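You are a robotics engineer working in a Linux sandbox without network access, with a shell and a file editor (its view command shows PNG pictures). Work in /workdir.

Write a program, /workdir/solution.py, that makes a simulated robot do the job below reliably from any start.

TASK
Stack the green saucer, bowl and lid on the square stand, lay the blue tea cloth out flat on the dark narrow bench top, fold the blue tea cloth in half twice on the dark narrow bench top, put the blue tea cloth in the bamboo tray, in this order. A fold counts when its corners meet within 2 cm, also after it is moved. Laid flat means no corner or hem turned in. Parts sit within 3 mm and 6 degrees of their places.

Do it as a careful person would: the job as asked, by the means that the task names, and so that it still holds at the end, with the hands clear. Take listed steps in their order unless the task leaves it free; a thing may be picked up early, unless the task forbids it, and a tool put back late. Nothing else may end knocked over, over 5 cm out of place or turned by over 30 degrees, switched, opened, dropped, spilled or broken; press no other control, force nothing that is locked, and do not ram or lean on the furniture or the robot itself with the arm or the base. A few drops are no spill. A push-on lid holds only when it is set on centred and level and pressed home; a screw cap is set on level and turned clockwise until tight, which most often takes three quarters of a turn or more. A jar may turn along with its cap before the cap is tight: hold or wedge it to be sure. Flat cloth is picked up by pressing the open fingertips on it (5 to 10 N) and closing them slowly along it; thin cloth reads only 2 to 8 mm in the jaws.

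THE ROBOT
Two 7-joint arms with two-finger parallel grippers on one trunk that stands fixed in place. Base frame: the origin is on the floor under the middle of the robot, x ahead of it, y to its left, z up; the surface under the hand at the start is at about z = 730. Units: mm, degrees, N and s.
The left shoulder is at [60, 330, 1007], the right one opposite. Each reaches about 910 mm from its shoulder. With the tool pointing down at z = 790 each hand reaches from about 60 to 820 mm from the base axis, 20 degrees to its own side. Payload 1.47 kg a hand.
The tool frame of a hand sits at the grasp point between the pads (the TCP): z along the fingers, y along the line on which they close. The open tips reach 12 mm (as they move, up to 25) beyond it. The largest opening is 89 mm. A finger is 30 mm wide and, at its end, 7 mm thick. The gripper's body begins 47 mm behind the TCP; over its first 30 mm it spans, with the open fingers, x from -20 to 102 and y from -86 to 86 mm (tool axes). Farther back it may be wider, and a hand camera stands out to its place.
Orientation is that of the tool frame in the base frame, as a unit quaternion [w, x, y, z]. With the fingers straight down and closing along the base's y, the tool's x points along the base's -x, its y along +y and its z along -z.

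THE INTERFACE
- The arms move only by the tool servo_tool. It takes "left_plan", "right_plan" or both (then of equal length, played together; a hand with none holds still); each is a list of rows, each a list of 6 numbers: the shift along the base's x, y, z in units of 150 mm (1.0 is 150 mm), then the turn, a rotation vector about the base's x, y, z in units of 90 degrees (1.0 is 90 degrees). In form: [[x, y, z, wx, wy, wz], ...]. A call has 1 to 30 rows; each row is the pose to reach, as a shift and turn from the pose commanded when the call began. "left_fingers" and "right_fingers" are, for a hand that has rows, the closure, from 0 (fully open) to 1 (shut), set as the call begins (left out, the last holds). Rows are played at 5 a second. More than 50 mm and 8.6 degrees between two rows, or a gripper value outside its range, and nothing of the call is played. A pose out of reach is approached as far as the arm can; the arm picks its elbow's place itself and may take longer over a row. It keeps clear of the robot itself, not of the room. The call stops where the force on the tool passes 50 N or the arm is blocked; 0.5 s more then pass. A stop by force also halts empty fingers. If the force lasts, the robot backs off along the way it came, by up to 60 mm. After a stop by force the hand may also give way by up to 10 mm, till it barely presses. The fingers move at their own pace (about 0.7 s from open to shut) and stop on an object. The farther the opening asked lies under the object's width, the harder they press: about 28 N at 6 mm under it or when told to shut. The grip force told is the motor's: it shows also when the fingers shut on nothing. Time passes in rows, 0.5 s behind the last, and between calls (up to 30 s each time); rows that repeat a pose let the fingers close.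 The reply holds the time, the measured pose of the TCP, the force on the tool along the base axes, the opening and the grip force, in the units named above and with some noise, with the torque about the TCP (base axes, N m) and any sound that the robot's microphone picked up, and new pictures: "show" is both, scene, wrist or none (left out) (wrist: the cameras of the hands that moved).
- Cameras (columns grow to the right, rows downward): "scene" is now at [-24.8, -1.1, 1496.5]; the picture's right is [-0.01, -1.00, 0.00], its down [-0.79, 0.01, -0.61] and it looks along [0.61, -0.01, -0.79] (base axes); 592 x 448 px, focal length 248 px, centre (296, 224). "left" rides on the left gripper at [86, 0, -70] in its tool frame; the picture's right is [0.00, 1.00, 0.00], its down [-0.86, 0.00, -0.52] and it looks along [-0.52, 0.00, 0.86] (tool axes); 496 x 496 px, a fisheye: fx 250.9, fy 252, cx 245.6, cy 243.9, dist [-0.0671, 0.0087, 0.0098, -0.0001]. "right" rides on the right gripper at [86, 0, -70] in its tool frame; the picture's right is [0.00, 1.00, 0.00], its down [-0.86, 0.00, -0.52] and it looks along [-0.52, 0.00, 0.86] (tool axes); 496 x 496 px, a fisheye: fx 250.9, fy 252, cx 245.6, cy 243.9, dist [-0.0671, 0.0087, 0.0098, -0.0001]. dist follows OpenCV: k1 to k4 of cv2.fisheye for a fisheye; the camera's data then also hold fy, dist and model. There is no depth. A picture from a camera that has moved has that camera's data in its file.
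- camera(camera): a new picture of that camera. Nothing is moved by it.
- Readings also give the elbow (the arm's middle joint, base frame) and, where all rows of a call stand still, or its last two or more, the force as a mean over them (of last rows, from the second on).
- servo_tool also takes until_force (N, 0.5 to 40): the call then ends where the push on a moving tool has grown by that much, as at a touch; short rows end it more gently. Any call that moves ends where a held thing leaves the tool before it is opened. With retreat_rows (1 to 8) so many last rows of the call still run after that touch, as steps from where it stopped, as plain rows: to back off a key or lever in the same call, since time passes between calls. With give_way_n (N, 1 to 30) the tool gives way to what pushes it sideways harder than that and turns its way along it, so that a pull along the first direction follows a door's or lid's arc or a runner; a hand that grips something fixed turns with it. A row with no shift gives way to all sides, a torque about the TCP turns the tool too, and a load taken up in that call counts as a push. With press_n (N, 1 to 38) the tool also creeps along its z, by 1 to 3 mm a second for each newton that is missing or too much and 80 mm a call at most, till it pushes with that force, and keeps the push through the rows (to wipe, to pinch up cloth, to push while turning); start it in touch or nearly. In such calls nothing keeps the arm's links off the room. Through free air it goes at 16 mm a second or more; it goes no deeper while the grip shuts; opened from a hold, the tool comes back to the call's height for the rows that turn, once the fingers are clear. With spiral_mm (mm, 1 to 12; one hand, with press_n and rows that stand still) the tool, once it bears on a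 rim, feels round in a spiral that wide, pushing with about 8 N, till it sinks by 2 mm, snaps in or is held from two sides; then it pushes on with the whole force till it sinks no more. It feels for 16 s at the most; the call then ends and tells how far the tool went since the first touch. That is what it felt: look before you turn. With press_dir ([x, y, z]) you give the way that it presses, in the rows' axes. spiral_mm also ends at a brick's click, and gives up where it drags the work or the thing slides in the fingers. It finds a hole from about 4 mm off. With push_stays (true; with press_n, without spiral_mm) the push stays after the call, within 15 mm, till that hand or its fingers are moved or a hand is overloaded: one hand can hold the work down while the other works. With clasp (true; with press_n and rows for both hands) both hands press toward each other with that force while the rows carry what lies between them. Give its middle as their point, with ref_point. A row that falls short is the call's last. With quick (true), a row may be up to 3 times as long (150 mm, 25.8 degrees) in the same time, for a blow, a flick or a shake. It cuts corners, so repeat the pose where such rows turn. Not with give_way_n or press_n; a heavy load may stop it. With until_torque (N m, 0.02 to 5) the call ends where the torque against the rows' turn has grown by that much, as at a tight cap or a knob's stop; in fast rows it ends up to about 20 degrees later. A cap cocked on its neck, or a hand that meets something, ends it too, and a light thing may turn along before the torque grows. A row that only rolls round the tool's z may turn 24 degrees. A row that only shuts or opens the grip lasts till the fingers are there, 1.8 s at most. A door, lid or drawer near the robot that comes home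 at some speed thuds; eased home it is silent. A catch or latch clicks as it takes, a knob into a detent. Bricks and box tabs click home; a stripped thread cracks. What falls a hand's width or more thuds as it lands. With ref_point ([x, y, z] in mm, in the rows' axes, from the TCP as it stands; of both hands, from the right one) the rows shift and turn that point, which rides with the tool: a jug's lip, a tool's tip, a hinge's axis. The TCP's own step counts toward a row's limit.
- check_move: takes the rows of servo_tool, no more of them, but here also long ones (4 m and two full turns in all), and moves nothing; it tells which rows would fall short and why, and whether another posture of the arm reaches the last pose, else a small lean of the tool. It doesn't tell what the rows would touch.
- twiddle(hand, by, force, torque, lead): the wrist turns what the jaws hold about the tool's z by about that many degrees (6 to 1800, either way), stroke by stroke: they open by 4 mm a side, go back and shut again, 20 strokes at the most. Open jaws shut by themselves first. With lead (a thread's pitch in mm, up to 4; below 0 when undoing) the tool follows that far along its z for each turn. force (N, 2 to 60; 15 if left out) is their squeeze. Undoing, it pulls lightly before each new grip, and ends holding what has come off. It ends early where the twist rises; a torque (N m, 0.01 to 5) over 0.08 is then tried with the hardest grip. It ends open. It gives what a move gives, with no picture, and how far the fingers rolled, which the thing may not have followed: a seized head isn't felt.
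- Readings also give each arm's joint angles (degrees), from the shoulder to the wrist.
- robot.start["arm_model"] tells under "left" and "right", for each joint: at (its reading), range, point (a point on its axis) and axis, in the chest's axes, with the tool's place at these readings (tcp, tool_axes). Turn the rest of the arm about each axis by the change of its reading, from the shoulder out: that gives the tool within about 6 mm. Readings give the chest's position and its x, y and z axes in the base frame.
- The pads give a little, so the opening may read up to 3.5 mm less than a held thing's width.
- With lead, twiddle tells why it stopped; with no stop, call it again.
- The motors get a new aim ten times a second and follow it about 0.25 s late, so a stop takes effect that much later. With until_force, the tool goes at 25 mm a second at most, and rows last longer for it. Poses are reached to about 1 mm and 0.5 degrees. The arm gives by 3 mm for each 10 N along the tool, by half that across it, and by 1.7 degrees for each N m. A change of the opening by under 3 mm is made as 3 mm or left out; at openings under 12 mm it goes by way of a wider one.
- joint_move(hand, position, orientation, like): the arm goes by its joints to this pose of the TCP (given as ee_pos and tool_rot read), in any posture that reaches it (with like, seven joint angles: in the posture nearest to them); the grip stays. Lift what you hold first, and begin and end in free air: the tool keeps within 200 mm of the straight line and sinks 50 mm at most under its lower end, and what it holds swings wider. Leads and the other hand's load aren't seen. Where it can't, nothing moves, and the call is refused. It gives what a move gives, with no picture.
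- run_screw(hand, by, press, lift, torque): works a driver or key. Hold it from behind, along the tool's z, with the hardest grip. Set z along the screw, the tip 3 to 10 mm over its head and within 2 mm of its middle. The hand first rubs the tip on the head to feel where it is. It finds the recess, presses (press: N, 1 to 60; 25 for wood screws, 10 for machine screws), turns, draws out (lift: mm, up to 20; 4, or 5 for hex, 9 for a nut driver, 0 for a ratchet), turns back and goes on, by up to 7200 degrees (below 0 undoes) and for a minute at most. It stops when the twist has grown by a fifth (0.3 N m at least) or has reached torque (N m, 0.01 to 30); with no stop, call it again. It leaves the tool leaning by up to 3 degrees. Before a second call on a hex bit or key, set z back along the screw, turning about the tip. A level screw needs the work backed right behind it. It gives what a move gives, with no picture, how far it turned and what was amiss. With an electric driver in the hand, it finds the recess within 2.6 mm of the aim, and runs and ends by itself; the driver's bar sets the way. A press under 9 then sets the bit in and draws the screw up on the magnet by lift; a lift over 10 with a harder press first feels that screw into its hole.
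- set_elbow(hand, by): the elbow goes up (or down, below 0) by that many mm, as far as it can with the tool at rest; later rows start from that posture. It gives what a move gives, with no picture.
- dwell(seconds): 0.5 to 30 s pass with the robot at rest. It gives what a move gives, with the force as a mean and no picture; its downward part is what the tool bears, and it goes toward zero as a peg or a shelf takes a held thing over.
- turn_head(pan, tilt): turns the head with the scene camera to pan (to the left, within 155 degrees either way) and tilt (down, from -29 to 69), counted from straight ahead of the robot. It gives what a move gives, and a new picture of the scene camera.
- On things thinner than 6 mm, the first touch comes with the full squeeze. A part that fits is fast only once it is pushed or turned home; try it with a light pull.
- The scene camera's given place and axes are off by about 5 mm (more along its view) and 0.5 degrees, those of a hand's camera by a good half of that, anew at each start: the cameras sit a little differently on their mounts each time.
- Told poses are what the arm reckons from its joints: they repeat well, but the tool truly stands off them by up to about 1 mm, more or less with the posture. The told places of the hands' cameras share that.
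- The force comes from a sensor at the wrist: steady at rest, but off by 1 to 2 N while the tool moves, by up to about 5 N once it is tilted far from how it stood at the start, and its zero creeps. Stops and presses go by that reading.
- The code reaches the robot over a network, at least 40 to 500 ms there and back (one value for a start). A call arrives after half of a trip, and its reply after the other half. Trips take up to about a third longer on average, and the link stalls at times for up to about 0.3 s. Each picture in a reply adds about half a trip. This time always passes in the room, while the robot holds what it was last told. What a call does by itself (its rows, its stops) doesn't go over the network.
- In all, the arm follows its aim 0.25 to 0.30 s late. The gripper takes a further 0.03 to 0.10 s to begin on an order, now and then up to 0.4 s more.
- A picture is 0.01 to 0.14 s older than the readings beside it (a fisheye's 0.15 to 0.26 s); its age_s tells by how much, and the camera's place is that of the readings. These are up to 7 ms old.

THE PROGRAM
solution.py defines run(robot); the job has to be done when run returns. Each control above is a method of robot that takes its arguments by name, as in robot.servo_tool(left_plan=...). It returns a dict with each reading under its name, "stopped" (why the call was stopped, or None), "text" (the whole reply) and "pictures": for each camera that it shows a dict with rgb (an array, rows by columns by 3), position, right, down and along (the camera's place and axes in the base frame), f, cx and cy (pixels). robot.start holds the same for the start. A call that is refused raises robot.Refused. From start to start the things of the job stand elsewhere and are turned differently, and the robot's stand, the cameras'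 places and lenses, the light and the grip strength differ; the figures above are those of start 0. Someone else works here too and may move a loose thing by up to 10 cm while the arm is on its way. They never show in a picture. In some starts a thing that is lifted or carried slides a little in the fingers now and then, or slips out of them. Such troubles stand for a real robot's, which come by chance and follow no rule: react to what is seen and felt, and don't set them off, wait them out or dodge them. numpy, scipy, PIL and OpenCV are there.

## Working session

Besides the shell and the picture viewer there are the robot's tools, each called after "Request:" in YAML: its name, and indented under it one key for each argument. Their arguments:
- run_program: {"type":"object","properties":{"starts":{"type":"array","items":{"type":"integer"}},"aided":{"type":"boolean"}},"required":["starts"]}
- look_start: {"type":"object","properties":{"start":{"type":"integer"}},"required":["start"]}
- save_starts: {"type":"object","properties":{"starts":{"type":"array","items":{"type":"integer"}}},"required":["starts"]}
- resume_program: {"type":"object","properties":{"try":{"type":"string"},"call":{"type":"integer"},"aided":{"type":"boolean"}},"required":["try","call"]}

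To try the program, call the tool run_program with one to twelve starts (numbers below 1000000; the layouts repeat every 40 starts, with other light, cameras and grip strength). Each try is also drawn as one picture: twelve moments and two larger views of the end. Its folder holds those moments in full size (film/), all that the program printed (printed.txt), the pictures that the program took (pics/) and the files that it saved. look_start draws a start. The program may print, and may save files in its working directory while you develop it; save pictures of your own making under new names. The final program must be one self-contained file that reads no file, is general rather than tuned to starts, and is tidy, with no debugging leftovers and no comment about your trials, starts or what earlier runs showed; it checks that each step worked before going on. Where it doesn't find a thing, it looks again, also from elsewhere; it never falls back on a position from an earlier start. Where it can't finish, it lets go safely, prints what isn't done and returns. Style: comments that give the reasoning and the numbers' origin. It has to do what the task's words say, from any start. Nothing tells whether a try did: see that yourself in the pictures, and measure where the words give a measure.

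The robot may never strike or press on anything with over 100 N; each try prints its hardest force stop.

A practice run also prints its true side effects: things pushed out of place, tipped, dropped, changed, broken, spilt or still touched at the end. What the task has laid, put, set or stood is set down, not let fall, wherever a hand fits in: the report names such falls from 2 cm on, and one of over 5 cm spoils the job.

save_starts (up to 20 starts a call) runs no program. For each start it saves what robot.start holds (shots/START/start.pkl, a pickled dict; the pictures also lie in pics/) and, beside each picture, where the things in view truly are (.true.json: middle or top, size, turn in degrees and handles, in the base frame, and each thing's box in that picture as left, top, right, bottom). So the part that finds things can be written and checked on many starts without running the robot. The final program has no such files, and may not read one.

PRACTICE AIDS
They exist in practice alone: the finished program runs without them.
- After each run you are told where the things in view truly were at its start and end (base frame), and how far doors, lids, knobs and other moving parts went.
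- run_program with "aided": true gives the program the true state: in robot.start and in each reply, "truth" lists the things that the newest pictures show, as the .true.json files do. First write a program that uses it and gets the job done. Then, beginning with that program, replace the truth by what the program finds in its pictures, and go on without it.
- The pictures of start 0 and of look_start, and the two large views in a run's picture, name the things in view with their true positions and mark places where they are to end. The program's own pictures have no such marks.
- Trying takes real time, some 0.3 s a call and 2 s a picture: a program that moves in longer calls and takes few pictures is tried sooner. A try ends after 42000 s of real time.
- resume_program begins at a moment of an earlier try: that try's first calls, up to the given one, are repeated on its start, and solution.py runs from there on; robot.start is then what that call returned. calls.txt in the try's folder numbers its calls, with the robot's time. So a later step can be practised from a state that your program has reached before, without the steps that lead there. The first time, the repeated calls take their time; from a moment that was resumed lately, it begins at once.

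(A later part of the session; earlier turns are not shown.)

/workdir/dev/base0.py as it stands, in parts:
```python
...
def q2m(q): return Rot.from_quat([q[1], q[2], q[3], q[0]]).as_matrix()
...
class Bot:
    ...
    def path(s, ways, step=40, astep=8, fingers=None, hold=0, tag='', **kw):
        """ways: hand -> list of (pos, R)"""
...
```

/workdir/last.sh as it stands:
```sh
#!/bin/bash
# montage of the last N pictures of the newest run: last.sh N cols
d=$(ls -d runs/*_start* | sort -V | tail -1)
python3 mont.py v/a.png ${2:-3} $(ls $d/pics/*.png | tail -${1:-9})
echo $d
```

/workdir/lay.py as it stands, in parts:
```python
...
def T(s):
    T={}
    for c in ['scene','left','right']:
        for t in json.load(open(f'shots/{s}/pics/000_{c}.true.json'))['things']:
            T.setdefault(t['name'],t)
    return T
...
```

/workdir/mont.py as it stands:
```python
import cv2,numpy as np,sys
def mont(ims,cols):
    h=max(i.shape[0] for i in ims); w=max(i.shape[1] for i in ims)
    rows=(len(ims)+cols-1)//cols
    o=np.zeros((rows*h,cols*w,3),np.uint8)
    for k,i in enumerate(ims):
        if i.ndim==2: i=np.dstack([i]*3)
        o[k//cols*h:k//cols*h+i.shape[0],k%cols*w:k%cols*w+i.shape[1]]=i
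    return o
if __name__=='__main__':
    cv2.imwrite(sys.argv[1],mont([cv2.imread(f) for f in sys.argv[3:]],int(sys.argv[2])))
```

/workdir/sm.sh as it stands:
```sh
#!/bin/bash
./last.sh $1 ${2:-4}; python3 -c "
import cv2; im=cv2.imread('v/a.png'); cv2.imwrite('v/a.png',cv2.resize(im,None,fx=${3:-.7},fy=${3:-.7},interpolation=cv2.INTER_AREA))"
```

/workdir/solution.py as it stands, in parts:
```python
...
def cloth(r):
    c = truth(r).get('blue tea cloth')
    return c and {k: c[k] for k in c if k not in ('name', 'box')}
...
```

```bash
cd /workdir; ./sm.sh 3 3 .9
```

```text
runs/025_start1
```

View /workdir/v/a.png

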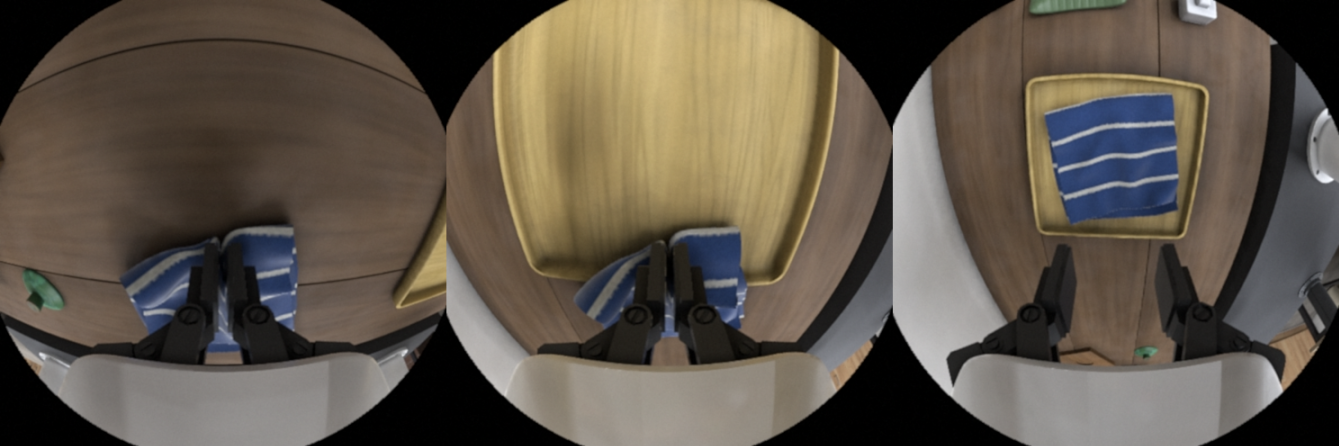

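```bash
cd /workdir; cat > t2.py <<'EOF'
from lay import T
import numpy as np
L=np.array([60,330]);Rr=np.array([60,-330])
for s in range(40):
    t=T(s); b=t['dark narrow bench top']['top']; e=b[0]-214; w=b[0]+214
    o=[]
    for n in('square brewing stand','green saucer','brewing bowl','brewing bowl lid'):
        if n not in t: o.append('   --   '); continue
        c=np.array(t[n]['centre'][:2]); o.append('%3.0f,%3.0f r%3.0f'%(c[0]-e,c[1]-b[1],np.hypot(*(c-L))))
    C=np.array(t['blue tea cloth']['own_corners'])
    print('%2d e%3.0f y%4.0f'%(s,e,b[1]),'|'.join(o),'||',' '.join('%3.0f,%3.0f%s'%(c[0]-e,c[1]-b[1],' ' if c[2]<734 else '^') for c in C))
EOF
python3 t2.py; python3 - <<'EOF'
import pickle,numpy as np,sys
sys.path.insert(0,'/workdir/dev'); from base0 import q2m
for s in (0,1,2,3):
    S=pickle.load(open(f'/workdir/shots/{s}/start.pkl','rb'))
    for h in('left',):
        P=S['pictures'][h]; R=q2m(S[h+'_tool_rot'])
        print(np.round(R.T@(np.array(P['position'])-S[h+'_ee_pos']),1),np.round(R.T@P['along'],4),np.round(R.T@P['right'],4))
EOF
```

```text
 0 e410 y-265 275,556 r626|269,714 r630| 68,672 r425|106,515 r463 || 262,274  264,379  345,412  289,188 
 1 e210 y-265 272,496 r433|333,653 r486|128,579 r278|110,460 r293 || 184,235  170,332  273,365  214,145 
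 2 e410 y-215 262,499 r614|317,674 r679|128,639 r487| 92,384 r470 || 300,218  281,335  423,304  344,156 
 3 e210 y-265 290,478 r455|345,624 r496|112,463 r293|133,676 r294 || 286,250  278,364  355,398  326,180 
 4 e310 y-265 266,535 r519|354,672 r609|104,663 r360| 38,556 r291 || 212,223  196,341  341,345  235,155 
 5 e310 y-265 254,506 r512|213,677 r470| 86,663 r343| 62,541 r317 || 216,219  203,339  304,356  258,130 
 6 e410 y-265 211,535 r564|199,693 r558| 56,635 r408| 67,423 r451 || 204,287  199,404  226,371^ 269,229 
 7 e310 y-265 251,538 r504|234,671 r490|127,689 r389| 64,511 r325 || 279,267  285,380  297,336^ 309,195 
 8 e310 y-265 167,503 r427|310,639 r562| 69,680 r330| 25,490 r294 || 208,201^ 192,318  229,295^ 249,146 
 9 e410 y-265 268,476 r629|314,639 r665|113,627 r464|112,479 r476 || 260,224  256,327  336,359  283,142 
10 e310 y-265 297,535 r550|276,714 r539| 73,653 r328|134,534 r389 || 211,239  158,323  264,359  251,152 
11 e410 y-265 313,520 r667|309,706 r668|104,515 r461| 62,614 r412 || 308,200  281,310  374,331  335,123 
12 e410 y-265 218,483 r579|204,653 r557| 72,642 r425| 56,504 r416 || 181,224  193,340  288,251^ 245,144 
13 e410 y-165 222,476 r572|193,648 r564| 32,635 r407| 74,418 r431 || 293,213^ 280,331  396,343  338,157 
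14 e210 y-265 240,500 r401|330,649 r483|131,650 r286| 70,514 r234 || 255,217  243,345  359,375^ 287,155 
15 e410 y-265 258,529 r612|175,675 r531| 67,649 r420|111,457 r481 || 233,291  205,397  264,432  271,206 
16 e310 y-215 299,488 r552|350,657 r610|143,683 r417| 73,582 r325 || 257,204  229,303  336,331  281,137 
17 e310 y-265 262,519 r518|294,692 r553| 95,645 r349| 73,414 r370 || 239,221  202,322  263,362  288,141 
18 e410 y-215 307,487 r660|273,638 r630|110,637 r469| 73,529 r423 || 214,228  231,338  346,340  257,147 
19 e360 y-215 167,485 r471|233,642 r542|112,652 r426| 27,552 r327 || 241,222  230,332  361,334  245,148 
20 e360 y-265 259,496 r568|307,660 r610|155,682 r463|105,420 r441 || 187,252  166,353  235,397  232,168 
21 e310 y-265 258,573 r508|259,732 r527| 75,659 r331| 60,392 r371 || 296,215  279,322  356,360  335,152 
22 e310 y-215 286,482 r540|240,653 r502| 80,583 r332| 82,352 r384 || 245,237  217,340  317,361  262,168 
23 e310 y-215 261,526 r511|286,669 r550| 90,644 r354|102,358 r399 || 251,240  238,334  317,364  259,141 
24 e310 y-165 242,482 r492|214,609 r478| 89,377 r359| 67,690 r372 || 249,221^ 250,347  342,367  294,148 
25 e360 y-215 283,506 r584|291,651 r600|122,615 r428| 41,430 r360 || 181,225  177,336  287,373  244,150 
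26 e310 y-265 217,502 r476|206,663 r461| 60,620 r311| 59,501 r323 || 307,224  278,309  340,355  350,128 
27 e510 y-265 216,464 r679|258,666 r712|112,623 r563| 59,499 r518 || 258,273  232,385  371,379  284,198 
28 e310 y-265 299,466 r564|272,639 r524| 49,682 r311| 46,482 r317 || 186,266  149,359  202,404  237,184 
29 e410 y-265 226,500 r584|281,653 r634| 72,672 r429| 63,470 r432 || 235,253  185,344  276,386  248,171 
30 e410 y-215 265,522 r615|172,658 r534| 24,651 r389|141,455 r499 || 274,269  245,381  318,432  341,204 
31 e410 y-265 211,509 r568|298,675 r653|157,660 r511| 67,520 r424 || 220,226  211,348  309,383  287,169 
32 e460 y-165  88,364 r505|211,620 r624| 64,675 r498| 62,578 r469 || 286,209  236,315  363,361  308,131 
33 e410 y-265 174,497 r533|276,647 r628| 62,642 r415| 36,524 r392 || 287,199  285,319  356,360  345,133 
34 e310 y-265 219,495 r480|356,695 r614|105,627 r356| 63,483 r332 || 187,232  225,345  316,363^ 199,157 
35 e260 y-215 105,376 r349|245,610 r450| 78,689 r313|102,525 r303 || 313,210  288,307  364,353  350,120 
36 e310 y-265 214,478 r479|228,661 r483| 55,683 r317| 80,528 r337 || 261,221  222,336  347,377  298,148 
37 e360 y-265 278,505 r585|338,669 r642|125,660 r430| 28,668 r336 || 273,240  236,335  372,361  290,161 
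38 e410 y-265 316,486 r675|373,651 r725|178,643 r530| 92,525 r448 || 272,214  219,327  296,374^ 335,175 
39 e410 y-165 285,513 r635|262,667 r636|117,586 r476|155,471 r506 || 239,221  186,303  226,377  304,165 
[ 86.1  -0.2 -70.3] [-5.161e-01  6.000e-04  8.566e-01] [-7.0e-04  1.0e+00 -1.1e-03]
[ 85.5   0.2 -70.3] [-0.5165  0.0011  0.8564] [-0.001   1.     -0.0018]
[ 86.2   0.3 -70.3] [-5.17e-01  6.00e-04  8.56e-01] [ 3.e-04  1.e+00 -6.e-04]
[ 86.3   0.4 -70.2] [-5.171e-01 -4.000e-04  8.559e-01] [4.e-04 1.e+00 8.e-04]
```

```bash
cd /workdir; python3 - <<'EOF'
import pickle,numpy as np
from lay import T
for s in range(40):
    S=pickle.load(open(f'/workdir/shots/{s}/start.pkl','rb'))
    f=lambda v:' '.join('%4.0f'%x for x in v)
    print('%2d w%3.0f'%(s,T(s)['dark narrow bench top']['top'][0]+214),f(S['left_ee_pos']),'|',f(S['left_joint angles']),'||',f(S['right_ee_pos']),'|',f(S['right_joint angles']))
EOF
```

```text
 0 w838  476  279 1005 |   77  -25  -61  121  -23   73 -154 ||  382  -83 1076 |   42  -14   -4  114   -1   80 -142
 1 w638  390  249 1078 |   60  -34  -33  124  -18   86 -148 ||  502 -106 1038 |   11    3   16  102   -1   75 -152
 2 w838  402  230 1077 |   60  -30  -33  121  -16   84 -148 ||  457  -75 1019 |   27   -1    5  110    0   72 -147
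 3 w638  494  324 1039 |   74  -22  -62  114  -20   78 -162 ||  442 -135 1056 |   56  -11  -26  113   -5   77 -149
 4 w738  567  316  986 |  112  -47  -85  103  -47   85 -146 ||  537 -188  969 |  -57   36   90  108  -38   75 -136
 5 w738  407  220 1058 |   83  -39  -48  122  -28   86 -136 ||  449 -114 1050 |   37   -7   -8  111   -1   76 -150
 6 w838  470  252  992 |   86  -29  -64  123  -27   73 -146 ||  383  -83 1066 |   44  -14   -6  116   -1   79 -141
 7 w738  392  246 1078 |   60  -34  -33  123  -18   86 -148 ||  384  -75 1054 |   41  -13   -2  116   -0   77 -141
 8 w738  556  350  995 |  105  -46  -82  104  -46   86 -149 ||  444 -128  986 |   42   -8  -13  122   -2   66 -151
 9 w838  417  201 1044 |   69  -27  -40  123  -17   78 -144 ||  432 -165 1050 |   85  -24  -51  117  -19   79 -139
10 w738  401  230 1078 |   60  -30  -33  121  -16   85 -148 ||  447 -122 1024 |   42   -8  -12  116   -2   72 -150
11 w838  487  307 1028 |   75  -24  -61  117  -21   76 -159 ||  432 -166 1066 |   85  -24  -50  115  -18   82 -140
12 w838  403  228 1033 |   37  -25  -17  129   -7   75 -156 ||  430 -170 1039 |   82  -25  -49  120  -19   78 -140
13 w838  481  424 1004 |  -81  -20   61  120   18   71  153 ||  461  -45 1019 |   24    3   12  105   -1   72 -144
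14 w638  413  209 1030 |   83  -36  -50  125  -27   81 -136 ||  488  -86  989 |   12    4   18  109   -1   67 -149
15 w838  413  208 1057 |   38  -21  -16  122   -6   78 -156 ||  496 -195  980 |   16   -3    2  118    0   65 -163
16 w738  541  328  986 |  100  -30  -87  110  -31   74 -156 ||  453  -95  974 |   28   -2    2  118    0   64 -149
17 w738  431  315 1028 |   54  -30  -42  127  -20   77 -160 ||  454  -90  986 |   25   -2    6  116    0   66 -149
18 w838  385  256 1057 |   67  -40  -39  128  -24   86 -143 ||  447 -121 1017 |   42   -8  -13  117   -2   71 -150
19 w788  467  333  988 |   73  -32  -62  125  -29   73 -156 ||  445 -128 1032 |   50   -9  -21  115   -3   73 -149
20 w788  387  253 1060 |   35  -29  -17  128   -8   81 -158 ||  448 -115 1010 |   37   -6   -7  117   -1   70 -150
21 w738  307  645  974 |  -26  -15  -24  130   -6   64  134 ||  450 -112  986 |   28   -5    1  119    0   66 -151
22 w738  467  264 1024 |   75  -25  -56  120  -21   76 -153 ||  443 -135 1037 |   55  -11  -26  116   -5   74 -149
23 w738  378  267 1078 |   47  -34  -26  126  -14   86 -154 ||  387  -55 1066 |   36  -10    4  112    1   79 -141
24 w738  496  433  972 |  -86  -12   69  120   13   64  157 ||  458  -61 1008 |   29    1    5  109   -0   70 -146
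25 w788  437  342  999 |   62  -35  -53  129  -28   76 -157 ||  501  -95 1045 |    6    4   23   99   -2   77 -151
26 w738  519  377  990 |   87  -31  -79  114  -31   75 -161 ||  454  -88 1003 |   27   -3    4  114    0   69 -149
27 w938  328  628  970 |  -21  -15  -25  130   -7   63  138 ||  432 -167 1062 |   85  -25  -50  116  -19   81 -140
28 w738  412  210 1077 |   66  -27  -37  119  -16   84 -146 ||  385  -73 1068 |   41  -13   -2  114   -0   79 -141
29 w838  463  267 1000 |   35  -14  -24  125   -6   68 -166 ||  451 -104 1032 |   30   -5   -0  112    0   73 -150
30 w838  408  220 1069 |   84  -38  -47  120  -27   88 -136 ||  459  -61  981 |   28    2    6  113   -0   66 -146
31 w838  396  239 1047 |   36  -27  -17  128   -8   78 -157 ||  449 -111  999 |   29   -6    0  118    0   68 -151
32 w888  430  303 1047 |   27  -22  -19  125   -7   77 -169 ||  382  -85 1057 |   46  -15   -8  117   -2   77 -141
33 w838  482  231  985 |   93  -27  -70  121  -27   71 -145 ||  440 -140 1026 |   83  -17  -51  118  -14   74 -142
34 w738  460  284 1054 |   70  -27  -51  117  -21   81 -155 ||  444 -130 1003 |   47   -9  -19  120   -3   68 -150
35 w688  391  312 1071 |   28  -31  -18  126  -10   83 -167 ||  446 -122  978 |   36   -6   -8  122   -1   64 -151
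36 w738  458  275  975 |   62  -21  -49  129  -18   66 -158 ||  381  -90 1071 |   46  -15   -8  116   -2   80 -141
37 w788  480  325 1050 |   71  -26  -58  115  -22   80 -160 ||  439 -146 1035 |   83  -19  -50  117  -15   75 -142
38 w838  407  220 1062 |   37  -23  -16  123   -6   79 -156 ||  370 -127 1073 |   62  -23  -23  120   -9   81 -138
39 w838  393  244 1043 |   75  -41  -44  128  -28   85 -138 ||  461  -35 1013 |   24    4   12  105   -1   71 -143
```

```bash
cd /workdir; mkdir -p src; cat > src/a_core.py <<'EOF'
"""Stack a tea set, then spread, fold and put away a tea cloth.

Lengths are in mm, angles in degrees and forces in N, all in the base frame.
"""
import cv2
import numpy as np
from scipy import ndimage
from scipy.optimize import least_squares
from scipy.spatial.transform import Rotation

HANDS = ("left", "right")
SIDE = {"left": 1, "right": -1}
SHOULDER = {"left": np.array([60.0, 330.0]), "right": np.array([60.0, -330.0])}
BENCH_Z = 730.0
BENCH_DEPTH = 428.0         # a wall rises behind the far edge
MAX_GAP = 89.0
TIP = 25.0                  # nearly shut fingertips end this far beyond the TCP
UPRIGHT_REACH = 700.0       # from the shoulder with the tool upright: 649 of arm + 76 of wrist, less a reserve
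WRIST_HEIGHT = 272.0        # from the fingertips back to the wrist's bend


class Failed(Exception):
    """A step could not be done; the message says which and why."""


def unit(angle):
    """Level unit vector at this bearing."""
    return np.array([np.cos(np.radians(angle)), np.sin(np.radians(angle))])


def bearing(vector):
    return float(np.degrees(np.arctan2(vector[1], vector[0])))


def wrap(angle, period=360.0):
    return (angle + period / 2) % period - period / 2


def norm(vector):
    return np.linalg.norm(vector, axis=-1)


# ---------------------------------------------------------------- moving the arms

def pose(xy, z, yaw, lean=(0.0, 0.0)):
    """A hand's pose: the point between the fingertips, the yaw and the lean.

    At yaw 0 the jaws close along y and the camera is on the robot's side. Yaw
    is not wrapped, so a move turns the way that the last joint allows. Lean is
    a level vector: where the fingers point, and by how many degrees.
    """
    return np.array([xy[0], xy[1], z, yaw, lean[0], lean[1]], float)


def raised(p, by):
    return p + [0, 0, by, 0, 0, 0]


def axes_of(p):
    """The tool's axes, as columns, at this pose."""
    turn = Rotation.from_rotvec([p[5], -p[4], 0], degrees=True) * Rotation.from_euler("z", p[3], degrees=True)
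    return turn.as_matrix() @ np.diag([-1.0, 1.0, -1.0])


def tcp_of(p):
    return p[:3] - TIP * axes_of(p)[:, 2]


def yaw_range(hand, xy):
    """Yaws that the last joint allows: all but those that point the camera at the shoulder."""
    out = bearing(np.asarray(xy) - SHOULDER[hand])
    return (out + 12, out + 348) if hand == "left" else (out - 348, out - 12)


def lean_to_reach(hand, xy, z=BENCH_Z):
    """The least outward lean that brings this point into reach."""
    out = np.asarray(xy) - SHOULDER[hand]
    # A raised wrist leaves less of the arm's 649 mm for the level reach.
    lost = 649 - np.sqrt(max(649 ** 2 - (z + WRIST_HEIGHT - 1007) ** 2, 0))
    missing = max(norm(out) + lost - UPRIGHT_REACH, 0)
    return out / norm(out) * np.degrees(np.arcsin(min(missing / (WRIST_HEIGHT - 25), 0.6)))


class Arms:
    """Moves the hands through lists of poses and keeps the newest readings."""

    def __init__(self, robot):
        self.robot = robot
        self.readings = dict(robot.start)
        self.at = {}
        for hand in HANDS:
            # The last joint's sign tells at which end of its range the hand starts.
            wound = self.readings[hand + "_joint angles"][6] > 0
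            self.at[hand] = pose((0, 0), 0, 360.0 * SIDE[hand] * wound)
            self.sync(hand)

    def gap(self, hand):
        return self.readings[hand + "_finger_gap"]

    def push(self, hand):
        """Upward force on the tool."""
        return self.readings[hand + "_contact_force"][2]

    def axes(self, hand):
        w, x, y, z = self.readings[hand + "_tool_rot"]
        return Rotation.from_quat([x, y, z, w]).as_matrix()

    def measured(self, hand):
        axes = self.axes(hand)
        level = axes[:2, 2]
        lean = level / max(norm(level), 1e-9) * np.degrees(np.arccos(np.clip(-axes[2, 2], -1, 1)))
        upright = Rotation.from_rotvec([lean[1], -lean[0], 0], degrees=True).inv().as_matrix() @ axes
        yaw = self.at[hand][3] + wrap(bearing(-upright[:2, 0]) - self.at[hand][3])
        tip = np.array(self.readings[hand + "_ee_pos"]) + TIP * axes[:, 2]
        return pose(tip, tip[2], yaw, lean)

    def sync(self, hand):
        self.at[hand] = self.measured(hand)

    def _rows(self, ways, step):
        """Cut the ways into rows within the limits of 50 mm and 8.6 degrees, the hands in step."""
        rows = {hand: [] for hand in ways}
        last = {hand: self.at[hand] for hand in ways}
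        for targets in zip(*ways.values()):
            count = 1
            for hand, target in zip(ways, targets):
                change = target - last[hand]
                turn = abs(change[3]) + norm(change[4:])
                count = max(count, np.ceil(norm(change[:3]) / step), np.ceil(turn / 8.2))
            for hand, target in zip(ways, targets):
                rows[hand] += list(np.linspace(last[hand], target, int(count) + 1)[1:])
                last[hand] = target
        return rows

    def _plan(self, hand, rows):
        origin, axes = tcp_of(self.at[hand]), axes_of(self.at[hand])
        return [[*((tcp_of(p) - origin) / 150).tolist(),
                 *(Rotation.from_matrix(axes_of(p) @ axes.T).as_rotvec(degrees=True) / 90).tolist()] for p in rows]

    def move(self, ways, step=40.0, gap=None, hold=0, **options):
        """Play {hand: [poses]} at `step` mm a row. Returns why it ended early, or None."""
        rows = self._rows(ways, step)
        rows = {hand: r + r[-1:] * hold for hand, r in rows.items()}
        while any(rows.values()):
            # A rotation vector can't tell a turn of over half a circle, so long turns take more calls.
            count = min(sum(abs(p[3] - self.at[hand][3]) < 150 for p in r[:30]) for hand, r in rows.items())
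            call = dict(options)
            for hand in rows:
                call[hand + "_plan"] = self._plan(hand, rows[hand][:count])
                if gap is not None:
                    call[hand + "_fingers"] = float(np.clip(1 - gap / MAX_GAP, 0, 1))
            reply = self.robot.servo_tool(**call)
            self.readings.update(reply)
            gap = None
            trouble = reply["stopped"] or ("out of reach" if "out of reach" in reply["text"] else None)
            for hand in rows:
                self.at[hand], rows[hand] = rows[hand][count - 1], rows[hand][count:]
                if trouble or "press_n" in options:
                    self.sync(hand)
            if trouble:
                return trouble
        return None

    def go(self, hand, *poses, **options):
        return self.move({hand: list(poses)}, **options)

    def stay(self, hands, rows, **options):
        return self.move({hand: [self.at[hand]] for hand in hands}, hold=rows - 1, **options)

    def settle_posture(self, hand, target, like):
        """Go to a pose by the joints, so that all later moves begin from a known elbow and wrist."""
        x, y, z, w = Rotation.from_matrix(axes_of(target)).as_quat()
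        self.readings.update(self.robot.joint_move(
            hand=hand, position=tcp_of(target).tolist(), orientation=[w, x, y, z], like=like))
        self.at[hand] = target
        self.sync(hand)
EOF
cat > src/z_log.py <<'EOF'


# ================= development only =================
import pickle, time as _time
LOG = []
def truth(rep):
    t = rep.get('truth') or []
    if isinstance(t, dict): t = t.get('things', t)
    return {x['name']: x for x in t}
TRUE = {}
class Spy:
    def __init__(s, robot):
        s._r = robot; s.start = robot.start; s.Refused = robot.Refused; s.n = 0; s.state = dict(robot.start)
        TRUE.update(truth(robot.start))
    def __getattr__(s, name):
        f = getattr(s._r, name)
        def g(**kw):
            rep = f(**kw); s.n += 1
            s.state.update({k: v for k, v in rep.items() if k != 'pictures'})
            TRUE.update(truth(rep))
            bad = [l for l in rep.get('text', '').split('\n') if 'out of reach' in l]
            if name != 'check_move' and (rep.get('stopped') or bad): print('   [%d] %s' % (s.n, str(rep.get('stopped') or bad[0])[:170]))
            if rep.get('pictures'):
                LOG.append(dict(n=s.n, tag=TAG[0], pictures=rep['pictures'], truth=truth(rep), state={k: v for k, v in s.state.items() if k.startswith(('left_', 'right_', 'clock'))}))
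            return rep
        return g
TAG = ['']
def save_log(): pickle.dump(LOG, open('log.pkl', 'wb'))
EOF
cat > dev/c1.py <<'EOF'
def run(robot):
    t0=_time.time()
    robot=Spy(robot); A=Arms(robot)
    T=dict(TRUE); b=T['dark narrow bench top']['top']; edge=b[0]-214
    def cam(h,tag):
        TAG[0]=tag; robot.camera(camera=h)
    A.move({h:[pose((350,SIDE[h]*280),1000,A.at[h][3])] for h in HANDS})
    for h in HANDS: A.settle_posture(h,pose((380,SIDE[h]*330),1000,90*SIDE[h]),[20,-20,-20,120,-10,75,-90])
    print([A.readings[h+'_joint angles'] for h in HANDS])
    mx=min(edge+190,640)
    A.move({'left':[pose((mx,b[1]+620),960,90)],'right':[pose((mx,b[1]-60),960,-90)]},hold=1)
    cam('left','survey'); cam('right','survey')
    T=dict(TRUE)
    tr=np.array(T['bamboo tray']['centre'][:2])
    for yaw in (-90,-270):
        p=tr+unit(yaw)*110; A.go('right',pose(p,885,yaw,lean_to_reach('right',p,885)),hold=1); cam('right','tray')
    c=np.array(T['blue tea cloth']['centre'][:2])
    p=c+unit(-270)*110; A.go('right',pose(p,885,-270,lean_to_reach('right',p,885)),hold=1); cam('right','heap')
    A.go('right',pose((380,-330),950,-180))
    h='left'
    st=np.array(T['square brewing stand']['centre'][:2])
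    def look(xy,z,yaw,tag):
        p=xy+unit(yaw)*45; A.go(h,pose(p,z,yaw,lean_to_reach(h,p,z)),hold=1,gap=GAP[0]); cam(h,tag)
    GAP=[89]
    look(st,850,270,'stand'); look(st,850,90,'stand')
    for name,tipz,base,carry,gap in (('green saucer',724,None,22,89),('brewing bowl',745,None,42,89),('brewing bowl lid',747,None,80,40)):
        c=np.array(TRUE[name]['centre'][:2]); GAP[0]=gap
        yaw=bearing(c-SHOULDER[h])+20 if norm(c-SHOULDER[h])>380 else 90
        yp=bearing(st-SHOULDER[h])+20
        A.go(h,pose(A.at[h][:2],860,A.at[h][3]))
        A.go(h,pose(c,860,yaw,lean_to_reach(h,c,860)),pose(c,tipz+75,yaw),hold=1,gap=gap); cam(h,'over '+name)
        A.go(h,pose(c,tipz,yaw),step=20,hold=1); cam(h,'at '+name)
        A.stay([h],5,gap=0); g=A.gap(h)
        A.go(h,pose(c,tipz+85,yaw),step=20,hold=1); cam(h,'held '+name)
        st=np.array(TRUE['square brewing stand']['centre'][:2])
        p=st+unit(yp)*60
        A.go(h,pose(p,tipz+95,yp,lean_to_reach(h,p,tipz+95)),step=25,hold=1); cam(h,'near '+name)
        A.go(h,pose(st,tipz+95,yp),pose(st,tipz+carry,yp),step=20,hold=1); cam(h,'above '+name)
        r=A.go(h,pose(st,tipz+carry-35,yp),step=1.5,until_force=4)
        z=A.at[h][2]; f=A.push(h)
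        A.stay([h],4,gap=min(89,g+16))
        A.go(h,raised(A.at[h],80),hold=1,gap=gap); cam(h,'done '+name)
        t=TRUE[name]; print(name,'gap',g,'lift',round(z-tipz,1),f,t['centre'],t['tilt'],t['foot_top_z'],'stand',TRUE['square brewing stand']['centre'])
    save_log(); print(_time.time()-t0)
EOF
cat src/a_core.py src/z_log.py dev/c1.py > solution.py
```

```text
(no output)
```

Request:
run_program:
  starts: [0,14]
  aided: true

```text
start 0: the program ran to its end; ended at 98 s after 68 calls; force stops 0; side effects: none; picture: runs/026_start0/film.png
truly, at the start (base frame, mm): square brewing stand middle [685.0, 291.0, 737.0], turned -162.0 degrees; green saucer middle [679.0, 449.0, 739.0], turned 128.0 degrees; brewing bowl middle [478.0, 407.0, 753.0], turned 20.0 degrees; brewing bowl lid middle [516.0, 250.0, 743.0], turned 66.0 degrees; blue tea cloth middle [691.0, 57.0, 746.0], its own corners [[672.0, 9.0, 731.0], [674.0, 114.0, 731.0], [755.0, 147.0, 731.0], [699.0, -77.0, 731.0]], 33% lying open; dark narrow bench top top [624.0, -265.0, 730.0], turned -90.0 degrees; cloth tray top [600.0, -255.0, 735.0], turned -90.0 degrees; bamboo tray middle [600.0, -255.0, 739.0], turned -90.0 degrees
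truly, at the end (base frame, mm): square brewing stand middle [685.0, 291.0, 737.0], turned -162.0 degrees; green saucer middle [685.0, 291.0, 748.0], turned 114.0 degrees; brewing bowl middle [686.0, 291.0, 767.0], turned 6.0 degrees; brewing bowl lid middle [686.0, 291.0, 797.0], turned 73.0 degrees; blue tea cloth middle [691.0, 57.0, 746.0], its own corners [[672.0, 9.0, 731.0], [674.0, 114.0, 731.0], [755.0, 147.0, 731.0], [699.0, -77.0, 731.0]], 33% lying open; dark narrow bench top top [624.0, -265.0, 730.0], turned -90.0 degrees; cloth tray top [600.0, -255.0, 735.0], turned -90.0 degrees; upper lantern storey middle [510.0, -455.0, 750.0], turned -90.0 degrees; bamboo tray middle [600.0, -255.0, 739.0], turned -90.0 degrees; lantern floor middle [510.0, -555.0, 745.0], turned -90.0 degrees; large lantern roof middle [635.0, -500.0, 753.0], turned -90.0 degrees; frog finial middle [500.0, -670.0, 746.0], turned -90.0 degrees
[[34.1, -35.5, -26.4, 135.5, -15.4, 77.7, -74.7], [33.4, -35.3, -25.8, 135.5, -15.2, 77.6, -74.8]]
   [33] stopped in row 11 (left hand): the force on the tool changed by as much as was asked; the commanded pose now lies on the row's line, as far along as the tool got
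green saucer gap 78.8 lift 11.8 0.0 [685.0, 291.0, 748.0] 0 [739.0, 758.0] stand [685.0, 291.0, 737.0]
   [49] stopped in row 23 (left hand): the force on the tool changed by as much as was asked; the commanded pose now lies on the row's line, as far along as the tool got
brewing bowl gap 71.2 lift 13.8 0.4 [686.0, 291.0, 767.0] 0 [744.0, 791.0] stand [685.0, 291.0, 737.0]
   [65] stopped in row 22 (left hand): the force on the tool changed by as much as was asked; the commanded pose now lies on the row's line, as far along as the tool got
brewing bowl lid gap 18.4 lift 54.0 0.6 [686.0, 291.0, 797.0] 0 [784.0, 810.0] stand [685.0, 291.0, 737.0]
86.62424206733704

start 14: the program ran to its end; ended at 113 s after 68 calls; force stops 0; side effects: none; picture: runs/026_start14/film.png
truly, at the start (base frame, mm): square brewing stand middle [450.0, 235.0, 737.0], turned 70.0 degrees; green saucer middle [540.0, 384.0, 739.0], turned -53.0 degrees; brewing bowl middle [341.0, 385.0, 753.0], turned 80.0 degrees; brewing bowl lid middle [280.0, 249.0, 743.0], turned 8.0 degrees; blue tea cloth middle [492.0, 17.0, 746.0], its own corners [[465.0, -48.0, 731.0], [453.0, 80.0, 732.0], [569.0, 110.0, 737.0], [497.0, -110.0, 731.0]], 34% lying open; dark narrow bench top top [424.0, -265.0, 730.0], turned -90.0 degrees; cloth tray top [400.0, -255.0, 735.0], turned -90.0 degrees; bamboo tray middle [400.0, -255.0, 739.0], turned -90.0 degrees
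truly, at the end (base frame, mm): square brewing stand middle [461.0, 223.0, 737.0], turned 65.0 degrees; green saucer middle [474.0, 366.0, 739.0], turned -53.0 degrees; brewing bowl middle [461.0, 223.0, 762.0], turned -4.0 degrees; brewing bowl lid middle [462.0, 222.0, 792.0], turned -77.0 degrees; blue tea cloth middle [492.0, 17.0, 746.0], its own corners [[465.0, -48.0, 731.0], [453.0, 80.0, 732.0], [569.0, 110.0, 737.0], [497.0, -110.0, 731.0]], 34% lying open; dark narrow bench top top [424.0, -265.0, 730.0], turned -90.0 degrees; cloth tray top [400.0, -255.0, 735.0], turned -90.0 degrees; bamboo tray middle [400.0, -255.0, 739.0], turned -90.0 degrees; upper lantern storey middle [310.0, -455.0, 750.0], turned -90.0 degrees; large lantern roof middle [435.0, -500.0, 753.0], turned -90.0 degrees; finished pagoda lantern middle [577.0, -530.0, 869.0], turned -90.0 degrees; lantern floor middle [310.0, -555.0, 745.0], turned -90.0 degrees; frog finial middle [300.0, -670.0, 746.0], turned -90.0 degrees; lantern plinth middle [439.0, -680.0, 748.0], turned -90.0 degrees
[[33.6, -35.7, -26.3, 135.7, -15.2, 77.2, -74.9], [33.6, -35.7, -26.2, 135.6, -15.1, 77.5, -75.0]]
   [33] stopped in row 8 (left hand): the force on the tool changed by as much as was asked; the commanded pose now lies on the row's line, as far along as the tool got
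green saucer gap 0.0 lift 14.3 2.3 [474.0, 366.0, 739.0] 0 [730.0, 749.0] stand [461.0, 223.0, 737.0]
   [49] stopped in row 24 (left hand): the force on the tool changed by as much as was asked; the commanded pose now lies on the row's line, as far along as the tool got
brewing bowl gap 71.1 lift 9.4 0.2 [461.0, 223.0, 762.0] 0 [739.0, 786.0] stand [461.0, 223.0, 737.0]
   [65] stopped in row 24 (left hand): the force on the tool changed by as much as was asked; the commanded pose now lies on the row's line, as far along as the tool got
brewing bowl lid gap 18.4 lift 48.8 0.4 [462.0, 222.0, 792.0] 0 [779.0, 805.0] stand [461.0, 223.0, 737.0]
93.47861456871033
```

```bash
cd /workdir; cat > show.py <<'EOF'
import sys,pickle,cv2,glob,numpy as np
from mont import mont
def load(d): return pickle.load(open(d+'/log.pkl','rb'))
if __name__=='__main__':
    d=sys.argv[1]; L=load(d); sc=float(sys.argv[3]) if len(sys.argv)>3 else .7
    idx=eval(sys.argv[4]) if len(sys.argv)>4 else range(len(L))
    ims=[]
    for i in idx:
        for c,p in L[i]['pictures'].items():
            im=cv2.resize(np.ascontiguousarray(p['rgb'][:,:,::-1]),None,fx=sc,fy=sc,interpolation=cv2.INTER_AREA)
            cv2.putText(im,f"{i} {L[i]['tag']}",(3,14),0,.5,(0,255,255)); ims.append(im)
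    cv2.imwrite('v/a.png',mont(ims,int(sys.argv[2])))
EOF
python3 show.py runs/026_start0 5 .8
```

```text
(no output)
```

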